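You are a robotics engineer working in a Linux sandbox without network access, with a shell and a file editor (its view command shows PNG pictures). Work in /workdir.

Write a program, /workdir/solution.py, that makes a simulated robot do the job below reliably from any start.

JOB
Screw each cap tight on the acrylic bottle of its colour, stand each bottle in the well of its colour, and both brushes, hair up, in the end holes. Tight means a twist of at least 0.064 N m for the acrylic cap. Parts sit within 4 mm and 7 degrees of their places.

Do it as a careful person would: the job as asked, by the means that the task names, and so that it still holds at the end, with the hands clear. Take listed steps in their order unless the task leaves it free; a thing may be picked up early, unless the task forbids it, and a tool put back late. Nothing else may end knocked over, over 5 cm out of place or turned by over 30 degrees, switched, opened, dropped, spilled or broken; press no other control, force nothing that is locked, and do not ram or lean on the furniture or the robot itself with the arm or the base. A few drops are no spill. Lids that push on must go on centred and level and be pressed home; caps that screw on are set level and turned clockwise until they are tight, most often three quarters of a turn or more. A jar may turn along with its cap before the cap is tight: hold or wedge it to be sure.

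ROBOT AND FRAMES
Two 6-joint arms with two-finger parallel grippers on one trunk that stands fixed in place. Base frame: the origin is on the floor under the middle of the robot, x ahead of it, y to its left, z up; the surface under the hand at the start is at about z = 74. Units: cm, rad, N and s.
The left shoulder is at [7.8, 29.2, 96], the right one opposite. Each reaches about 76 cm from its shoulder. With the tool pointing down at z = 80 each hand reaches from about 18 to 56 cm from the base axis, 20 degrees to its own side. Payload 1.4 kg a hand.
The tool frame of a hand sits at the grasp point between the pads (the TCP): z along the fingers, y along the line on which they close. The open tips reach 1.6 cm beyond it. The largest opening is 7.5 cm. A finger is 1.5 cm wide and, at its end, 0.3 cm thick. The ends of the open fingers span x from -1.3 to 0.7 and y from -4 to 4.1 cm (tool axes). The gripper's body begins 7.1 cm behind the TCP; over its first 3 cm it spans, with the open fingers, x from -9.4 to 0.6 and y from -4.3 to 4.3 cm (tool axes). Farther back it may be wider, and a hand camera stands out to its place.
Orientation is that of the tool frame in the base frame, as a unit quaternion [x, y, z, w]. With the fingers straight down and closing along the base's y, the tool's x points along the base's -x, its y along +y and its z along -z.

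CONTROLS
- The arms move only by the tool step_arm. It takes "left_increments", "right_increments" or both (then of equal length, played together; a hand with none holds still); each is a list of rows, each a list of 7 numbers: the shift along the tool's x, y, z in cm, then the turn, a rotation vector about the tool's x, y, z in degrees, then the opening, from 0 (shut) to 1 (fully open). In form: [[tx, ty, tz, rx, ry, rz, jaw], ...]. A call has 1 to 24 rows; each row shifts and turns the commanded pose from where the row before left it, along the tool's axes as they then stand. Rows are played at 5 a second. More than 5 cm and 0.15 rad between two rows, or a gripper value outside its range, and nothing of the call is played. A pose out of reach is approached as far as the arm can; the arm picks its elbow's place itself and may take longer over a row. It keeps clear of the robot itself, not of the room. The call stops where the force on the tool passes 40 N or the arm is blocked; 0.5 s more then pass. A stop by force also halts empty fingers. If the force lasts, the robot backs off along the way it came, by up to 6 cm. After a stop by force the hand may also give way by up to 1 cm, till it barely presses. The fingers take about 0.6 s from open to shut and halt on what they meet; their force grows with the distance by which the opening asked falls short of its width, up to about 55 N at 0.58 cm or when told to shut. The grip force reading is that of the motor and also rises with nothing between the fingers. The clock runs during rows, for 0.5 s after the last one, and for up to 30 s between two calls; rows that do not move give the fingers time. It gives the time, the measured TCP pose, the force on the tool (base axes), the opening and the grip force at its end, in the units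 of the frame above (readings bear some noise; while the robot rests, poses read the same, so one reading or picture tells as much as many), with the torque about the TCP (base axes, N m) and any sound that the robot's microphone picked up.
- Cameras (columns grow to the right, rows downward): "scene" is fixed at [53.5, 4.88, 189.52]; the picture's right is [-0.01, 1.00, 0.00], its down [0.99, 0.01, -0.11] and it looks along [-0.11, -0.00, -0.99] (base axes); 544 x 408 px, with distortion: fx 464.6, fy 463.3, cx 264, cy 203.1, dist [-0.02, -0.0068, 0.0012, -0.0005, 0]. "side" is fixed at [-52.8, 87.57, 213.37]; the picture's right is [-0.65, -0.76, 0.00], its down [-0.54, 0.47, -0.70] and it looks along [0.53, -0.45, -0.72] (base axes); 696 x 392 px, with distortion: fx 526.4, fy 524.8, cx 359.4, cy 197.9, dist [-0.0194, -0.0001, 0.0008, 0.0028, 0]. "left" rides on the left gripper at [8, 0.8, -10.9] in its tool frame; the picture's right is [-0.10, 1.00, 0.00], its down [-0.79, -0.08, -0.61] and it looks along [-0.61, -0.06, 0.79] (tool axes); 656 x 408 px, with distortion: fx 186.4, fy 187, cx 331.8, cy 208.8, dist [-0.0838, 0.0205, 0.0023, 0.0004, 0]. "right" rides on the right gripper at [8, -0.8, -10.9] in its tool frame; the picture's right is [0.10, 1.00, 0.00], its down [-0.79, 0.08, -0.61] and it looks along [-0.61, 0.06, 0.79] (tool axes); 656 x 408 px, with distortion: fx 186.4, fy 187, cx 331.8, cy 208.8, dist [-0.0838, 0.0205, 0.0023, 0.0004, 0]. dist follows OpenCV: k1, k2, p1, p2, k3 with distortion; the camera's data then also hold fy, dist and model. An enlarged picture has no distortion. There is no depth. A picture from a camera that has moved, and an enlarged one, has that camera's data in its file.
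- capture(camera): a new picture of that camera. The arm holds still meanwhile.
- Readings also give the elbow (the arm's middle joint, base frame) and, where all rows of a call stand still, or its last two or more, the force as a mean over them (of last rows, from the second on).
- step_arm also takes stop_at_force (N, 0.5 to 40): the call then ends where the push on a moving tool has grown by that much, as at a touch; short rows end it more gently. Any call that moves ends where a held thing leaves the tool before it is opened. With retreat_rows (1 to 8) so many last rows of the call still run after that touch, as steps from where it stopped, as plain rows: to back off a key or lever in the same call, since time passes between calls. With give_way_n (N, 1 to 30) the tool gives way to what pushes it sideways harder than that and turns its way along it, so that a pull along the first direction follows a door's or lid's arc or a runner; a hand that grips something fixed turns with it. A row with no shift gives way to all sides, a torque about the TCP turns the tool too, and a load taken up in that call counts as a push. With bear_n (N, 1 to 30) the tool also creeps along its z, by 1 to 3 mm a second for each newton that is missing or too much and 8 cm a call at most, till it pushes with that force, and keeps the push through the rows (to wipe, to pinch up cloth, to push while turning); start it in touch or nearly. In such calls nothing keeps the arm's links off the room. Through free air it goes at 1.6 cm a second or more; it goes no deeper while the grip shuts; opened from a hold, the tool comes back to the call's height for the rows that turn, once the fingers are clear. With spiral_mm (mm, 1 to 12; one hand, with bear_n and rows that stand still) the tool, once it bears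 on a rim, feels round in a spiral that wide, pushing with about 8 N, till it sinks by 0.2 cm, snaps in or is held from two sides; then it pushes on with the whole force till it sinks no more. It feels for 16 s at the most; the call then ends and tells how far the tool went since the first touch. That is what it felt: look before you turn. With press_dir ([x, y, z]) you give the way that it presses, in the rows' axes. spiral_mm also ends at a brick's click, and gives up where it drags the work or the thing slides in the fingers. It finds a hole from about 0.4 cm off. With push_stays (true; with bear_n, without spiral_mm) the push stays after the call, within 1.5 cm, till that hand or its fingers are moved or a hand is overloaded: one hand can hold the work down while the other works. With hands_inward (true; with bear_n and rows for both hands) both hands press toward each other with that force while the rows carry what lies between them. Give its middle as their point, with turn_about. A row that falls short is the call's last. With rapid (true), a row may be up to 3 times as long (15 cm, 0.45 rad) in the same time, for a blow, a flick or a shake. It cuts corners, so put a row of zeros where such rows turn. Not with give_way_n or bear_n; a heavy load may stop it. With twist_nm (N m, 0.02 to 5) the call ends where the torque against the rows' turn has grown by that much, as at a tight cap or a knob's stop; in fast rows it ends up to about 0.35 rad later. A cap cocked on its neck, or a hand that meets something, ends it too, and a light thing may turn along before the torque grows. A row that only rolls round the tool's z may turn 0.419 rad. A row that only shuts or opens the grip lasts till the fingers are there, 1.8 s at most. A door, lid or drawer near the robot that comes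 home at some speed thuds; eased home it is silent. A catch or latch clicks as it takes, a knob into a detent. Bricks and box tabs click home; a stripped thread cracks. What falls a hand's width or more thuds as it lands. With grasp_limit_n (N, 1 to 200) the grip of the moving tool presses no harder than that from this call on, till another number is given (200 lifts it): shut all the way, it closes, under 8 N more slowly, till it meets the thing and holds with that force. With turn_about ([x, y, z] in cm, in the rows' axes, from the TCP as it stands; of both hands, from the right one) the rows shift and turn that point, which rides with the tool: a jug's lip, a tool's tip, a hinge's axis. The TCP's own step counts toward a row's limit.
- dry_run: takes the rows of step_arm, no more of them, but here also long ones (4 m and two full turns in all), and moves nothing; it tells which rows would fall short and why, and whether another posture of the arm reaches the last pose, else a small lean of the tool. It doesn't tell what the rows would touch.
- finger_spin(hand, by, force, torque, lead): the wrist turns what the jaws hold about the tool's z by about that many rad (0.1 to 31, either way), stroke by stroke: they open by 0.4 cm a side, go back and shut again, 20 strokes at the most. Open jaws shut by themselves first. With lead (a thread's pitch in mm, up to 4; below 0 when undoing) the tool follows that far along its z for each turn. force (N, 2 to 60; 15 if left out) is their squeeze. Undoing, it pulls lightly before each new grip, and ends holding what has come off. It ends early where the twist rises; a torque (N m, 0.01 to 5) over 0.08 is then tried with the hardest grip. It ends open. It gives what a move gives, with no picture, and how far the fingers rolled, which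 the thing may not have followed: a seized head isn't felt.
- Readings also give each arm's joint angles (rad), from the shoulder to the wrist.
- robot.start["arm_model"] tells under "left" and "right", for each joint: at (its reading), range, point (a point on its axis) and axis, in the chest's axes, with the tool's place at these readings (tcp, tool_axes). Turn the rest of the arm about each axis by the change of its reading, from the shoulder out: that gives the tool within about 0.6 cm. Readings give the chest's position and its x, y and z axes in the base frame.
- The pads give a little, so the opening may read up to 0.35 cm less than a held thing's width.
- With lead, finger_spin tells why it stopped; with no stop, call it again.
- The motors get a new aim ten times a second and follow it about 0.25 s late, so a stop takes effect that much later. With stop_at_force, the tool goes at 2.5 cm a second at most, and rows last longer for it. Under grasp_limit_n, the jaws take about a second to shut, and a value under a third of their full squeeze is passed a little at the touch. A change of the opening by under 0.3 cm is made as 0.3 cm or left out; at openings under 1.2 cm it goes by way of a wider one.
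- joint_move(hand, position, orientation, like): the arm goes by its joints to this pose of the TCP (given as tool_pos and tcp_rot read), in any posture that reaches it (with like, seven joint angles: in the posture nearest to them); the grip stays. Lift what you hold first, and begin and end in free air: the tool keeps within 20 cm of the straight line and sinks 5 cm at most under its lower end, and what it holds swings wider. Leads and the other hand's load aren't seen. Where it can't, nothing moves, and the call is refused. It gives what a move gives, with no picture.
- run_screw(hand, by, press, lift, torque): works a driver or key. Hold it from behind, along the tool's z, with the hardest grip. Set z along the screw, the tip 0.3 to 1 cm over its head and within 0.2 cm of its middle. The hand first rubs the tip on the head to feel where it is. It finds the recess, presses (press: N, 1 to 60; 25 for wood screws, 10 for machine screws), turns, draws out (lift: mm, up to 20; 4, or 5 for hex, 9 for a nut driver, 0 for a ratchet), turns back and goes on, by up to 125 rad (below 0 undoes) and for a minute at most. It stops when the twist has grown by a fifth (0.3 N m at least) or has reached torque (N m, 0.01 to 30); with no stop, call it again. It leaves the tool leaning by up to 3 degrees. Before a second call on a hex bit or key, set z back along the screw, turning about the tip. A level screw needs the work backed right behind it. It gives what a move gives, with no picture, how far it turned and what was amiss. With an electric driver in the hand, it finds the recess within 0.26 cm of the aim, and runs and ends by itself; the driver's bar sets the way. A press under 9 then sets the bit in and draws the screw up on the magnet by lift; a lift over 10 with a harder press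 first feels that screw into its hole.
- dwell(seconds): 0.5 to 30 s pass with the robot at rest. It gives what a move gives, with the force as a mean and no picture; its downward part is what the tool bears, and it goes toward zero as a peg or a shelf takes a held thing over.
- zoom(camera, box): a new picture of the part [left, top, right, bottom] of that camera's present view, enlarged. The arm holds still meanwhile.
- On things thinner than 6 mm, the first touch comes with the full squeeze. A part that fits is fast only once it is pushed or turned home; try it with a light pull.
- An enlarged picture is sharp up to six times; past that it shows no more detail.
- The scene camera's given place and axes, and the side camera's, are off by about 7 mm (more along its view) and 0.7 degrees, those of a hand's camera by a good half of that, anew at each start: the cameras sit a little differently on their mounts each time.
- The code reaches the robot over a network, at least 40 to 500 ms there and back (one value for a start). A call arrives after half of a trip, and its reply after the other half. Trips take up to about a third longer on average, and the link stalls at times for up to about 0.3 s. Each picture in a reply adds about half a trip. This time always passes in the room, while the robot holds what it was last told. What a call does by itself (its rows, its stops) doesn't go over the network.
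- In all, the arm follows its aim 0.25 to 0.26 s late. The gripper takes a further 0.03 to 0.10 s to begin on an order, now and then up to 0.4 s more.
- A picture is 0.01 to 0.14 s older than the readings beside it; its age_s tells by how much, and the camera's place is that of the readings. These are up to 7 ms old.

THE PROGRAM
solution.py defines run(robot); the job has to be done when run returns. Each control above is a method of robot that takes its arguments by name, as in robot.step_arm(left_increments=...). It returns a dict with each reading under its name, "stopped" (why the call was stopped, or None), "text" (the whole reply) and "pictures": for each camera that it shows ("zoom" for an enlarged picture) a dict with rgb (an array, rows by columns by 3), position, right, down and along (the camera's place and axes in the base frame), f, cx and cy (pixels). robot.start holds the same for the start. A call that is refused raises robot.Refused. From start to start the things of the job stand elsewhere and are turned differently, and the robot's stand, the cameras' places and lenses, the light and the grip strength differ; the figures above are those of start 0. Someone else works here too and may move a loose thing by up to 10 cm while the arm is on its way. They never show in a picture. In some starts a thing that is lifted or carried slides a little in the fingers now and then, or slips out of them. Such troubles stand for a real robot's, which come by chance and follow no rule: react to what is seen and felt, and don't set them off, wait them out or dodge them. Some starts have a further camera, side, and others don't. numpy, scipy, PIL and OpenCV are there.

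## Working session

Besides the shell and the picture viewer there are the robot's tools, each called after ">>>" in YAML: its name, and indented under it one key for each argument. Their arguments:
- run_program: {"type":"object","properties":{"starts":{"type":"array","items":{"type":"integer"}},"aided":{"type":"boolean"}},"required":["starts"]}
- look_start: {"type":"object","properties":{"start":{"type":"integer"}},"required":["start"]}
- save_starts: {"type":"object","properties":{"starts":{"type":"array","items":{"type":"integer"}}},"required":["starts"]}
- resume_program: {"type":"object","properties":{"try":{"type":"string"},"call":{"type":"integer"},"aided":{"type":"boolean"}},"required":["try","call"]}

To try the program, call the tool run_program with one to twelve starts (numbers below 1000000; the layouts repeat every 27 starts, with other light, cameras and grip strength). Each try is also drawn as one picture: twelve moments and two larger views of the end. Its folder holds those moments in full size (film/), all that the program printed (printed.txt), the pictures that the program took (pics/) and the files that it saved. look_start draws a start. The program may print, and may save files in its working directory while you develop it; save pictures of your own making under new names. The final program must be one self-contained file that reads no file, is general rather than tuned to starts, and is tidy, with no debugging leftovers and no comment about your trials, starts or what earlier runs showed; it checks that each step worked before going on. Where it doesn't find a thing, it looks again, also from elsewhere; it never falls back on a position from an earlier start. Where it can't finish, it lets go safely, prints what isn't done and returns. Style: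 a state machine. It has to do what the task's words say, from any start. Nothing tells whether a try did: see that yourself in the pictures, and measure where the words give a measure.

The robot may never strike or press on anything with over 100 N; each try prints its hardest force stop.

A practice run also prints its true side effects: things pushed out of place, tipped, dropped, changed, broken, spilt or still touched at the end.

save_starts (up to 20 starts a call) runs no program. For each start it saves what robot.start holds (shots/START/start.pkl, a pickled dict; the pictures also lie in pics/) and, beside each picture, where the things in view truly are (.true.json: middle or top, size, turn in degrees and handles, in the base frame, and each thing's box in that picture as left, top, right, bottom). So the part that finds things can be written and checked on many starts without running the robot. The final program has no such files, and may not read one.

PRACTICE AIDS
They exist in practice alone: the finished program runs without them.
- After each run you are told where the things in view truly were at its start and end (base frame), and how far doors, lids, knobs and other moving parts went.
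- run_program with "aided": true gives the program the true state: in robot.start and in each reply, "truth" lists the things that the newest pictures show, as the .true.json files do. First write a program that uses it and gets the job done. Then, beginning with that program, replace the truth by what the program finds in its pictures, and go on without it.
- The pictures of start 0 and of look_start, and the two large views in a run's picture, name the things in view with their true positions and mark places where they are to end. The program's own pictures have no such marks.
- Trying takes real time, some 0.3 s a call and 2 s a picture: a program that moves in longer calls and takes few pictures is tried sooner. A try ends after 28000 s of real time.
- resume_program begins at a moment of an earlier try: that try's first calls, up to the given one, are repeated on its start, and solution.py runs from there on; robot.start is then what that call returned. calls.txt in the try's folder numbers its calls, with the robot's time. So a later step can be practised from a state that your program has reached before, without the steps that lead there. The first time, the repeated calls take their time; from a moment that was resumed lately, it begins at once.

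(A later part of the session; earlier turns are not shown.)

>>> run_program:
  starts: [2]
  aided: true

```text
start 2: the program crashed; ended at 956 s after 530 calls; force stops 0; side effects: acrylic pink is still touched; picture: runs/019_start2/film.png
truly, at the start (base frame, cm): acrylic bottle middle [57.5, -4.3, 79.0], turned 109.0 degrees; acrylic bottle middle [40.7, 41.3, 79.0], turned -31.0 degrees; acrylic bottle middle [30.7, -35.0, 79.0], turned -47.0 degrees; acrylic bottle middle [33.7, 27.5, 79.0], turned 140.0 degrees; acrylic bottle middle [50.5, 33.1, 79.0], turned 89.0 degrees; shader brush middle [31.0, 3.3, 76.3], turned -1.0 degrees; shader brush middle [35.8, 3.3, 76.3], turned -1.0 degrees; acrylic cap middle [32.1, -11.0, 75.6], turned -27.0 degrees; acrylic cap middle [39.5, -31.0, 75.6], turned 132.0 degrees; acrylic cap middle [56.4, 19.0, 75.6], turned -172.0 degrees; acrylic cap middle [32.8, -17.4, 75.6], turned 142.0 degrees; acrylic cap middle [41.4, -19.4, 75.6], turned 103.0 degrees; paint stand middle [47.6, 3.0, 77.9], turned -90.0 degrees; painting board middle [43.0, 3.0, 75.1], turned -90.0 degrees
truly, at the end (base frame, cm): acrylic bottle middle [57.5, -4.3, 79.0], turned 109.0 degrees; acrylic bottle middle [40.6, 41.3, 79.0], turned -31.0 degrees; acrylic bottle middle [36.8, -19.5, 80.6], turned -18.0 degrees; acrylic bottle middle [32.3, 27.4, 79.0], turned 19.0 degrees; acrylic bottle middle [49.8, 33.5, 79.0], turned 152.0 degrees; shader brush middle [30.9, 3.3, 76.3], turned -1.0 degrees; shader brush middle [35.7, 3.3, 76.3], turned -1.0 degrees; acrylic cap middle [32.1, -11.0, 75.6], turned -27.0 degrees; acrylic cap middle [39.5, -31.0, 75.6], turned 132.0 degrees; acrylic cap middle [56.4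, 19.0, 75.6], turned -172.0 degrees; acrylic cap middle [32.3, 27.4, 83.4], turned 73.0 degrees; acrylic cap middle [49.8, 33.5, 83.4], turned -151.0 degrees; painting board middle [43.0, 3.0, 75.1], turned -90.0 degrees; paint stand middle [47.6, 3.0, 77.9], turned -90.0 degrees; paint stand leaflet middle [77.2, -4.7, 87.3], turned -84.0 degrees
TIGHTEN: the rows must be a list of 1 to 24 entries
TIGHTEN: the rows must be a list of 1 to 24 entries
TIGHTEN: the bottle of well 1 is not to be seen where it should be
TIGHTEN: the rows must be a list of 1 to 24 entries
TIGHTEN: the bottle of well 1 is not to be seen where it should be
calls 530 t 955.7 cpu 68
Traceback (most recent call last):
  File "solution.py", line 2046, in run
    try: _J[0].run()
         ~~~~~~~~~^^
  File "solution.py", line 1819, in run
    self.state = getattr(self, self.state.name.lower())()
                 ~~~~~~~~~~~~~~~~~~~~~~~~~~~~~~~~~~~~~~^^
  File "solution.py", line 2037, in g
    try: return f(job)
                ~^^^^^
  File "solution.py", line 1881, in place
    self.worker.place(transfer.arm, transfer.thing, [(transfer.goal, 0.0)], transfer.onto)
    ~~~~~~~~~~~~~~~~~^^^^^^^^^^^^^^^^^^^^^^^^^^^^^^^^^^^^^^^^^^^^^^^^^^^^^^^^^^^^^^^^^^^^^
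  File "solution.py", line 1994, in g
    r=f(*a,**k)
  File "solution.py", line 1743, in place
    self.lower(arm, goal, onto)
    ~~~~~~~~~~^^^^^^^^^^^^^^^^^
  File "solution.py", line 1718, in lower
    stages = [(0, 0), (0, SEATING_PUSH)] if onto else [(depth - 0.9, 0)] * (depth > 1) + [(-0.12, 0)]
                                                      ~~~~~~~~~~~~~~~~~~~^~~~~~~~~~~~~
TypeError: can't multiply sequence by non-int of type 'numpy.bool'
```

```bash
cd /workdir; cut -c1-230 runs/019_start2/log.txt | grep -v "^  File\|^    ~\|^    r=\|^    *\^" | head -230
```

```text
START call 0 t 0 cpu 0 
   [call 3 {"right joints allow a turn about the tool's z of": [2.094, -2.094]}]
   [call 4 {"left joints allow a turn about the tool's z of": [2.094, -2.094]}]
      stand #6 (array([-0.61, -0.26, -0.  ]), np.float64(0.98))
   [call 7 {"right joints allow a turn about the tool's z of": [1.92, -2.269]}]
   [call 8 {"right joints allow a turn about the tool's z of": [1.745, -2.269]}]
   [call 10 {"right joints allow a turn about the tool's z of": [0.349, -0.175]}]
   [call 12 {"right joints allow a turn about the tool's z of": [3.316, -0.873]}]
   [call 14 {"right joints allow a turn about the tool's z of": [3.316, -0.873]}]
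   [call 16 {"right joints allow a turn about the tool's z of": [1.571, -2.618]}]
   [call 17 {"right joints allow a turn about the tool's z of": [0.175, -4.014]}]
   [call 19 {"right joints allow a turn about the tool's z of": [0.175, -0.349]}]
   [call 21 {"right joints allow a turn about the tool's z of": [1.92, -2.269]}]
   [call 22 {"right joints allow a turn about the tool's z of": [0.175, -0.873]}]
   [call 24 {"right joints allow a turn about the tool's z of": [1.571, -2.443]}]
   [call 25 {"right joints allow a turn about the tool's z of": [0.349, -3.665]}]
   cal right 8 1.23 [ 0.53  0.66 -0.21  3.38 -1.42  1.81] [ 1.16 -0.9  -0.32] [-0.23 -0.5  -0.34 -0.31  0.05] [ 0.21 -0.4   0.3 ]
   [call 27 {"right joints allow a turn about the tool's z of": [1.222, -2.967]}]
   [call 28 {"right joints allow a turn about the tool's z of": [2.094, -2.094]}]
   [call 29 {"left joints allow a turn about the tool's z of": [2.094, -2.094]}]
   [call 30 {"left joints allow a turn about the tool's z of": [1.92, -2.269]}]
   [call 32 {"left joints allow a turn about the tool's z of": [0.698, -0.349]}]
   [call 34 {"left joints allow a turn about the tool's z of": [0.349, -0.524]}]
   [call 36 {"left joints allow a turn about the tool's z of": [1.745, -2.443]}]
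   [call 37 {"left joints allow a turn about the tool's z of": [0.175, -4.014]}]
   [call 39 {"left joints allow a turn about the tool's z of": [2.269, -1.92]}]
   [call 40 {"left joints allow a turn about the tool's z of": [4.014, -0.175]}]
   [call 42 {"left joints allow a turn about the tool's z of": [2.443, -1.571]}]
   [call 44 {"left joints allow a turn about the tool's z of": [1.745, -2.443]}]
   [call 46 {"left joints allow a turn about the tool's z of": [0.698, -3.491]}]
   cal left 8 0.76 [-1.05  0.65  0.75  1.77 -0.68  2.55] [-0.14 -0.29 -0.1 ] [ 0.2  -1.08 -0.33  0.01 -0.02] [-0.39 -0.05  0.16]
SURVEY call 47 t 107 cpu 6 
   [call 48 {"left joints allow a turn about the tool's z of": [1.396, -2.793]}]
   [call 49 {"left joints allow a turn about the tool's z of": [2.094, -2.094]}]
      stand #50 (array([-0.01, -0.  ,  0.  ]), np.float64(0.0))
   [call 59 {"right joints allow a turn about the tool's z of": [1.92, -2.269]}]
   [call 61 {"right joints allow a turn about the tool's z of": [0.698, -3.491]}]
   [call 63 {"right joints allow a turn about the tool's z of": [1.222, -2.967]}]
   [call 65 {"right joints allow a turn about the tool's z of": [0.698, -3.491]}]
   [call 67 {"right joints allow a turn about the tool's z of": [2.094, -2.094]}]
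   [call 68 {"left joints allow a turn about the tool's z of": [2.443, -1.745]}]
   [call 69 {"left joints allow a turn about the tool's z of": [2.793, -1.396]}]
   [call 71 {"left joints allow a turn about the tool's z of": [2.793, -1.396]}]
   [call 73 {"left joints allow a turn about the tool's z of": [2.094, -2.094]}]
   [call 75 {"left joints allow a turn about the tool's z of": [0.175, -3.84]}]
   [call 77 {"left joints allow a turn about the tool's z of": [0.524, -3.665]}]
   [call 79 {"left joints allow a turn about the tool's z of": [0.0, -4.014]}]
   cal left 14 0.81 [-0.97  0.68  0.58  2.04 -0.75  2.62] [-0.08 -0.25 -0.32] [ 0.15 -1.22 -0.38  0.02 -0.02] [-0.42 -0.03  0.09]
   cal right 12 1.21 [ 0.63  0.53 -0.13  3.66 -1.46  1.93] [ 1.33 -0.87 -0.61] [-0.17 -0.76 -0.35 -0.32  0.05] [ 0.2  -0.42  0.23]
      the bottle of well 1 8.82 (array([49.38, 33.34, 79.07]), 'err [-0.    0.05  0.06] tilt 0.3/0')
      the bottle of well 2 8.82 (array([32.7 , 27.48, 78.98]), 'err [ 0.03  0.08 -0.03] tilt 0.5/0')
      the bottle of well 3 8.82 (array([ 30.81, -35.13,  78.99]), 'err [ 0.07  0.01 -0.02] tilt 0.1/0')
      the bottle of well 4 8.82 (array([39.47, 41.28, 78.99]), 'err [ 0.03 -0.04 -0.01] tilt 0.3/0')
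      the bottle of well 5 8.82 (array([57.07, -3.98, 79.04]), 'err [0.05 0.   0.03] tilt 0.5/0')
      a brush 19.5 (array([35.16,  3.21, 76.24]), 'err [-0.03 -0.04 -0.05] tilt 89.7/90')
      a brush 19.5 (array([30.35,  3.09, 76.28]), 'err [-0.04 -0.07 -0.02] tilt 89.6/90')
      the cap of well 1 2.12 (array([ 41.2 , -19.38,  75.65]), 'err [ 0.02 -0.02  0.05] tilt 0.8/0')
      the cap of well 2 2.12 (array([ 32.56, -17.53,  75.63]), 'err [ 0.01 -0.03  0.03] tilt 1.0/0')
      the cap of well 3 2.12 (array([55.57, 19.3 , 75.61]), 'err [0.05 0.   0.01] tilt 0.4/0')
      the cap of well 4 2.12 (array([ 39.48, -30.98,  75.63]), 'err [-0.    0.01  0.03] tilt 0.5/0')
      the cap of well 5 2.12 (array([ 31.74, -11.15,  75.69]), 'err [ 0.   -0.03  0.09] tilt 0.5/0')
CHOOSE call 80 t 161 cpu 17 
PICK call 80 t 161 cpu 19 the cap of well 1 left cost 3.46 lean 34 held -35 from [ 41.2  -19.38  75.65] -> [49.39 33.32 82.99] ONTO
   [call 81 {"left joints allow a turn about the tool's z of": [2.094, -1.92]}]
   [call 83 {"left joints allow a turn about the tool's z of": [2.094, -1.92]}]
   [call 84 {"left joints allow a turn about the tool's z of": [2.094, -1.92]}]
      fit #85 cap L2.12 sp 0.25 share 0.88 n 42 paint 0.86 d [ 0.17 -0.    0.14] err [ 0.19 -0.02  0.19] tilt 0.6/0
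   [call 86 {"left joints allow a turn about the tool's z of": [2.094, -1.92]}]
   [call 87 {"left joints allow a turn about the tool's z of": [2.094, -1.92]}]
      settle 0.04/0.09 n87
   [call 88 {"left joints allow a turn about the tool's z of": [2.094, -1.92]}]
      closed gap 2.70 off [ 0.02 -0.    0.02]
PLACE call 88 t 186 cpu 20 
   [call 89 {"left joints allow a turn about the tool's z of": [2.094, -2.094]}]
   [call 90 {"left joints allow a turn about the tool's z of": [1.92, -2.269]}]
      fit #91 cap L2.12 sp 0.10 share 1.00 n 29 paint 0.45 d [0.07 0.05 0.06] err [ 0.16 -0.03  0.05] tilt 0.7/1
      fit #91 cap L2.12 sp 0.50 share 1.00 n 29 paint 0.47 d [0.2  0.07 0.01] err [ 0.29 -0.01 -0.  ] tilt 1.2/1
    load [0.1  0.05 1.13] [-0.58 -0.   -0.82] slid 0.11
   [call 92 {"left joints allow a turn about the tool's z of": [1.92, -2.269]}]
      fit #93 cap L2.12 sp 0.10 share 0.90 n 26 paint 0.62 d [ 0.01  0.07 -0.02] err [ 0.17 -0.04 -0.01] tilt 0.4/1
      fit #93 cap L2.12 sp 0.50 share 0.97 n 29 paint 0.62 d [ 0.02  0.07 -0.03] err [ 0.18 -0.04 -0.02] tilt 0.6/1
    load [0.1  0.12 1.16] [-0.57  0.   -0.82] slid 0.08
      fit #93 bottle L8.82 sp 0.25 share 0.71 n 55 paint 0.86 d [-0.13 -0.02 -0.03] err [-0.13  0.03  0.04] tilt 0.1/0
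   [call 94 {"left joints allow a turn about the tool's z of": [1.92, -2.269]}]
   [call 95 {"left joints allow a turn about the tool's z of": [1.92, -2.269]}]
   [call 96 {"left joints allow a turn about the tool's z of": [1.92, -2.269]}]
      settle 0.02/0.07 n96
   [call 97 {"left joints allow a turn about the tool's z of": [1.92, -2.269]}]
      down push 0: off [0.5  0.05 0.3 ] F [-0.1  0.9  6.3]
   [call 98 {"left joints allow a turn about the tool's z of": [1.92, -2.269]}]
      down push 7: off [ 0.1   0.03 -0.24] F [1.4 0.7 7.8]
   [call 99 {"left joints allow a turn about the tool's z of": [1.92, -2.269]}]
   [call 100 {"left joints allow a turn about the tool's z of": [1.92, -2.269]}]
      fit #101 bottle L8.82 sp 0.25 share 0.61 n 47 paint 0.86 d [ 0.32  0.06 -0.01] err [-0.01 -0.01  0.03] tilt 2.1/0
      fit #101 bottle L10.45 sp 0.25 share 0.69 n 66 paint 0.90 d [0.25 0.15 0.03] err [-0.09  0.08  0.07] tilt 0.6/0
      fit #101 bottle L9.85 sp 0.25 share 0.65 n 62 paint 0.60 d [0.13 0.15 0.03] err [-0.2   0.08  0.07] tilt 0.5/0
    placed the bottle of well 1 [49.44 33.48 74.67]  ([50.7, 33.2, 84.0], 148.0, 0) ([50.7, 33.2, 79.0], 90.0, 0)
CHOOSE call 101 t 205 cpu 20 
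TIGHTEN call 101 t 205 cpu 20 the bottle of well 1
   [call 102 {"left joints allow a turn about the tool's z of": [3.665, -0.524]}]
      ABSENT #103 the bottle of well 1 share 0.43 n 38 paint 0.29
   [call 104 {"left joints allow a turn about the tool's z of": [3.665, -0.524]}]
   [call 105 {"left joints allow a turn about the tool's z of": [3.665, -0.524]}]
      fit #106 bottle L10.45 sp 0.25 share 0.79 n 86 paint 0.90 d [ 0.04 -0.06 -0.02] err [-0.04  0.02  0.05] tilt 0.5/0
   [call 107 {"left joints allow a turn about the tool's z of": [3.665, -0.524]}]
      settle 0.04/0.09 n107
   [call 108 {"left joints allow a turn about the tool's z of": [3.665, -0.524]}]
      closed gap 2.65 off [ 0.    0.08 -0.13]
   [call 109 {"left joints allow a turn about the tool's z of": [3.665, -0.524]}]
  !!! Refused('the rows must be a list of 1 to 24 entries') Traceback (most recent call last):
    try: return f(job)
                ~^^^^^
    self.worker.tighten(self.subject, *self.turning)
    angle, stopped = self.stroke(arm, tcp, arc, TURNING_PUSH, FINAL_TWIST if was_stopped else TWIST)
                     ~~~~~~~~~~~^^^^^^^^^^^^^^^^^^^^^^^^^^^^^^^^^^^^^^^^^^^^^^^^^^^^^^^^^^^^^^^^^^^^
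    stopped = arm.send(arm.aims_along(path, 1.0, 0.127, push), twist_nm=twist)
    reply = self.read(self.robot.step_arm(**{self.name + "_increments": rows.tolist()}, **options))
                      ~~~~~~~~~~~~~~~~~~~^^^^^^^^^^^^^^^^^^^^^^^^^^^^^^^^^^^^^^^^^^^^^^^^^^^^^^^^^
    s.n+=1; s.last=f(**kw); s.t=s.last.get('t',s.t)
                   ~^^^^^^
    return self._answer()
           ~~~~~~~~~~~~^^
Refused: the rows must be a list of 1 to 24 entries

RECOVER call 110 t 218 cpu 21 
   [call 112 {"left joints allow a turn about the tool's z of": [3.665, -0.524]}]
   [call 113 {"left joints allow a turn about the tool's z of": [3.665, -0.524]}]
SURVEY call 113 t 222 cpu 21 
   [call 114 {"left joints allow a turn about the tool's z of": [2.094, -2.094]}]
      stand #115 (array([-0.01, -0.01,  0.02]), np.float64(0.0))
   [call 124 {"right joints allow a turn about the tool's z of": [1.571, -2.618]}]
   [call 126 {"right joints allow a turn about the tool's z of": [0.349, -3.84]}]
   [call 128 {"right joints allow a turn about the tool's z of": [0.698, -3.491]}]
   [call 130 {"right joints allow a turn about the tool's z of": [0.175, -3.84]}]
   [call 132 {"right joints allow a turn about the tool's z of": [2.094, -2.094]}]
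   [call 133 {"left joints allow a turn about the tool's z of": [2.793, -1.396]}]
   [call 134 {"left joints allow a turn about the tool's z of": [3.142, -1.047]}]
   [call 136 {"left joints allow a turn about the tool's z of": [3.491, -0.698]}]
   [call 138 {"left joints allow a turn about the tool's z of": [3.84, -0.349]}]
   [call 140 {"left joints allow a turn about the tool's z of": [1.047, -0.175]}]
   [call 142 {"left joints allow a turn about the tool's z of": [3.491, -0.698]}]
   [call 144 {"left joints allow a turn about the tool's z of": [1.222, -0.175]}]
   cal left 20 1.10 [-1.    0.69  0.47  2.14 -0.74  2.57] [-0.1  -0.28 -0.37] [ 0.13 -1.21 -0.39  0.03 -0.02] [-0.41 -0.03  0.07]
   cal right 16 1.17 [ 0.65  0.52 -0.08  3.72 -1.46  1.95] [ 1.38 -0.85 -0.71] [-0.13 -0.85 -0.35 -0.3   0.05] [ 0.19 -0.43  0.19]
      the bottle of well 1 10.45 (array([49.51, 33.33, 79.91]), 'err [-0.07 -0.06  0.09] tilt 0.3/0')
      the bottle of well 2 8.82 (array([32.69, 27.55, 78.95]), 'err [ 0.02  0.15 -0.06] tilt 1.5/0')
      the bottle of well 3 8.82 (array([ 30.78, -35.09,  79.03]), 'err [0.04 0.05 0.02] tilt 0.3/0')
      the bottle of well 4 8.82 (array([39.46, 41.34, 78.94]), 'err [ 0.02  0.02 -0.07] tilt 0.5/0')
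      the bottle of well 5 8.82 (array([57.17, -3.97, 79.04]), 'err [0.15 0.01 0.03] tilt 1.3/0')
      a brush 19.5 (array([35.18,  3.2 , 76.19]), 'err [-0.01 -0.04 -0.11] tilt 90.1/90')
      a brush 19.5 (array([30.4 ,  3.1 , 76.24]), 'err [ 0.   -0.06 -0.06] tilt 90.4/90')
      the cap of well 2 2.12 (array([ 32.58, -17.53,  75.61]), 'err [ 0.03 -0.03  0.01] tilt 2.4/0')
      the cap of well 3 2.12 (array([55.54, 19.34, 75.59]), 'err [ 0.02  0.05 -0.01] tilt 0.1/0')
      the cap of well 4 2.12 (array([ 39.47, -30.99,  75.63]), 'err [-0.01  0.    0.04] tilt 1.1/0')
      the cap of well 5 2.12 (array([ 31.76, -11.16,  75.66]), 'err [ 0.02 -0.04  0.06] tilt 0.6/0')
CHOOSE call 145 t 269 cpu 28 
TIGHTEN call 145 t 269 cpu 28 the bottle of well 1
   [call 146 {"left joints allow a turn about the tool's z of": [3.491, -0.524]}]
   [call 148 {"left joints allow a turn about the tool's z of": [3.491, -0.524]}]
   [call 149 {"left joints allow a turn about the tool's z of": [3.665, -0.524]}]
      fit #150 bottle L10.45 sp 0.25 share 0.79 n 86 paint 0.90 d [ 0.01  0.2  -0.02] err [-0.06  0.14  0.06] tilt 0.3/0
   [call 151 {"left joints allow a turn about the tool's z of": [3.491, -0.524]}]
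   [call 152 {"left joints allow a turn about the tool's z of": [3.491, -0.524]}]
   [call 153 {"left joints allow a turn about the tool's z of": [3.491, -0.524]}]
   [call 154 {"left joints allow a turn about the tool's z of": [3.491, -0.524]}]
      settle 0.09/0.09 n154
   [call 155 {"left joints allow a turn about the tool's z of": [3.491, -0.524]}]
      closed gap 2.65 off [0.11 0.08 0.07]
   [call 156 {"left joints allow a turn about the tool's z of": [3.665, -0.524]}]
   [call 157 {"left joints allow a turn about the tool's z of": [0.524, -3.491]}]
   [call 158 {"left joints allow a turn about the tool's z of": [0.524, -3.491]}]
   [call 159 {"left joints allow a turn about the tool's z of": [0.524, -3.491]}]
   [call 160 {"left joints allow a turn about the tool's z of": [2.269, -1.92]}]
   [call 161 {"left joints allow a turn about the tool's z of": [3.665, -0.524]}]
    stroke 157 of 170 stopped False ([50.7, 33.2, 84.0], 148.0, 0) ([50.7, 33.2, 79.0], 91.0, 0)
      fit #162 bottle L10.32 sp 0.25 share 0.74 n 81 paint 0.90 d [-0.09  0.22  0.01] err [0.05 0.17 0.07] tilt 0.4/0
   [call 163 {"left joints allow a turn about the tool's z of": [3.491, -0.524]}]
   [call 164 {"left joints allow a turn about the tool's z of": [3.491, -0.524]}]
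      settle 0.05/0.09 n164
   [call 165 {"left joints allow a turn about the tool's z of": [3.491, -0.524]}]
      closed gap 2.66 off [ 0.   -0.02 -0.02]
   [call 166 {"left joints allow a turn about the tool's z of": [3.665, -0.524]}]
   [call 167 {"left joints allow a turn about the tool's z of": [0.524, -3.491]}]
   [call 168 {"left joints allow a turn about the tool's z of": [0.524, -3.491]}]
   [call 169 {"left joints allow a turn about the tool's z of": [0.524, -3.491]}]
   [call 170 {"left joints allow a turn about the tool's z of": [2.269, -1.92]}]
   [call 171 {"left joints allow a turn about the tool's z of": [3.665, -0.524]}]
    stroke 158 of 170 stopped False ([50.5, 33.4, 83.8], -22.0, 0) ([50.5, 33.4, 79.0], 88.0, 0)
      fit #172 bottle L10.19 sp 0.25 share 0.73 n 81 paint 0.90 d [-0.07  0.12  0.  ] err [-0.02  0.2   0.08] tilt 0.7/0
   [call 173 {"left joints allow a turn about the tool's z of": [3.491, -0.524]}]
   [call 174 {"left joints allow a turn about the tool's z of": [3.491, -0.524]}]
      settle 0.06/0.09 n174
   [call 175 {"left joints allow a turn about the tool's z of": [3.491, -0.524]}]
      closed gap 2.63 off [ 0.02 -0.08 -0.06]
   [call 176 {"left joints allow a turn about the tool's z of": [3.665, -0.524]}]
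   [call 177 {"left joints allow a turn about the tool's z of": [0.524, -3.491]}]
   [call 178 {"left joints allow a turn about the tool's z of": [0.524, -3.491]}]
   [call 179 {"left joints allow a turn about the tool's z of": [0.524, -3.491]}]
   [call 180 {"left joints allow a turn about the tool's z of": [2.269, -1.92]}]
   [call 181 {"left joints allow a turn about the tool's z of": [3.665, -0.524]}]
    stroke 158 of 170 stopped False ([50.5, 33.5, 83.7], 168.0, 0) ([50.5, 33.5, 79.0], 85.0, 0)
      fit #182 bottle L10.06 sp 0.25 share 0.72 n 80 paint 0.90 d [0.06 0.16 0.  ] err [0.05 0.16 0.08] tilt 0.6/0
   [call 183 {"left joints allow a turn about the tool's z of": [3.491, -0.524]}]
   [call 184 {"left joints allow a turn about the tool's z of": [3.491, -0.524]}]
   [call 185 {"left joints allow a turn about the tool's z of": [3.491, -0.524]}]
   [call 186 {"left joints allow a turn about the tool's z of": [3.491, -0.524]}]
   [call 187 {"left joints allow a turn about the tool's z of": [3.491, -0.524]}]
      settle 0.12/0.09 n187
   [call 188 {"left joints allow a turn about the tool's z of": [3.491, -0.524]}]
      closed gap 2.66 off [0.05 0.09 0.1 ]
   [call 189 {"left joints allow a turn about the tool's z of": [3.491, -0.524]}]
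   [call 190 {"left joints allow a turn about the tool's z of": [0.524, -3.491]}]
   [call 191 {"left joints allow a turn about the tool's z of": [0.524, -3.491]}]
   [call 192 {"left joints allow a turn about the tool's z of": [0.524, -3.491]}]
   [call 193 {"left joints allow a turn about the tool's z of": [2.269, -1.92]}]
   [call 194 {"left joints allow a turn about the tool's z of": [3.665, -0.524]}]
    stroke 158 of 170 stopped False ([50.5, 33.7, 83.6], -1.0, 0) ([50.5, 33.7, 79.0], 81.0, 0)
      fit #195 bottle L9.92 sp 0.25 share 0.72 n 78 paint 0.90 d [ 0.18 -0.04  0.02] err [0.03 0.11 0.1 ] tilt 0.2/0
   [call 196 {"left joints allow a turn about the tool's z of": [3.665, -0.524]}]
   [call 197 {"left joints allow a turn about the tool's z of": [3.665, -0.524]}]
   [call 198 {"left joints allow a turn about the tool's z of": [3.665, -0.524]}]
      settle 0.10/0.09 n198
   [call 199 {"left joints allow a turn about the tool's z of": [3.665, -0.524]}]
      closed gap 2.66 off [ 0.1  -0.05  0.11]
   [call 200 {"left joints allow a turn about the tool's z of": [3.491, -0.524]}]
   [call 201 {"left joints allow a turn about the tool's z of": [0.524, -3.491]}]
   [call 202 {"left joints allow a turn about the tool's z of": [0.524, -3.491]}]
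   [call 203 {"left joints allow a turn about the tool's z of": [0.524, -3.491]}]
   [call 204 {"left joints allow a turn about the tool's z of": [2.269, -1.92]}]
```

```bash
cd /workdir; ls; ls parts dev; wc -l parts/* dev/*.py
```

```text
__pycache__
dev
parts
pics
runs
shots
solution.py
start0
view
dev:
base.py
build.sh
cal0.pkl
ck_s0cal.pkl
ck_s6above.pkl
ck_s6cal.pkl
close0.pkl
exp1.py
exp10.py
exp11.py
exp2.py
exp3.py
exp4.py
exp5.py
exp6.py
exp7.py
exp8.py
exp9.py
fit0.py
fit1.py
fit2.py
grid.py
harness.py
ld.py
lib.py
mk_close.py
mk_poses.py
mont.py
plan_all.sh
poses.pkl
survey0.pkl
survey11.pkl
survey16.pkl
survey2.pkl
survey24.pkl
survey26.pkl
survey28.pkl
survey4.pkl
survey6.pkl
survey8.pkl
t_b.py
t_bar.py
t_cal.py
t_chroma.py
t_dbg.py
t_find.py
t_fitv.py
t_k.py
t_lock.py
t_model.py
t_model2.py
t_plan.py
t_prof.py
t_stand.py
tile.py
trace.py
truth.py

parts:
00_head.py
10_geometry.py
20_pictures.py
30_stand.py
40_arm.py
50_things.py
60_scene.py
70_planning.py
80_finding.py
85_eyes.py
90_hands.py
95_job.py
    17 parts/00_head.py
   144 parts/10_geometry.py
   182 parts/20_pictures.py
   108 parts/30_stand.py
   243 parts/40_arm.py
   143 parts/50_things.py
   133 parts/60_scene.py
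   235 parts/70_planning.py
   247 parts/80_finding.py
   133 parts/85_eyes.py
   190 parts/90_hands.py
   138 parts/95_job.py
    30 dev/base.py
    38 dev/exp1.py
    23 dev/exp10.py
    17 dev/exp11.py
    23 dev/exp2.py
    13 dev/exp3.py
    16 dev/exp4.py
    27 dev/exp5.py
    30 dev/exp6.py
    41 dev/exp7.py
    41 dev/exp8.py
    36 dev/exp9.py
    98 dev/fit0.py
    32 dev/fit1.py
    33 dev/fit2.py
    22 dev/grid.py
    33 dev/harness.py
    46 dev/ld.py
  1931 dev/lib.py
    14 dev/mk_close.py
    29 dev/mk_poses.py
    12 dev/mont.py
    17 dev/t_b.py
    11 dev/t_bar.py
    33 dev/t_cal.py
    20 dev/t_chroma.py
    14 dev/t_dbg.py
    24 dev/t_find.py
    18 dev/t_fitv.py
    10 dev/t_k.py
    15 dev/t_lock.py
    60 dev/t_model.py
    57 dev/t_model2.py
    49 dev/t_plan.py
    17 dev/t_prof.py
     7 dev/t_stand.py
    15 dev/tile.py
    80 dev/trace.py
    15 dev/truth.py
  4960 total
```

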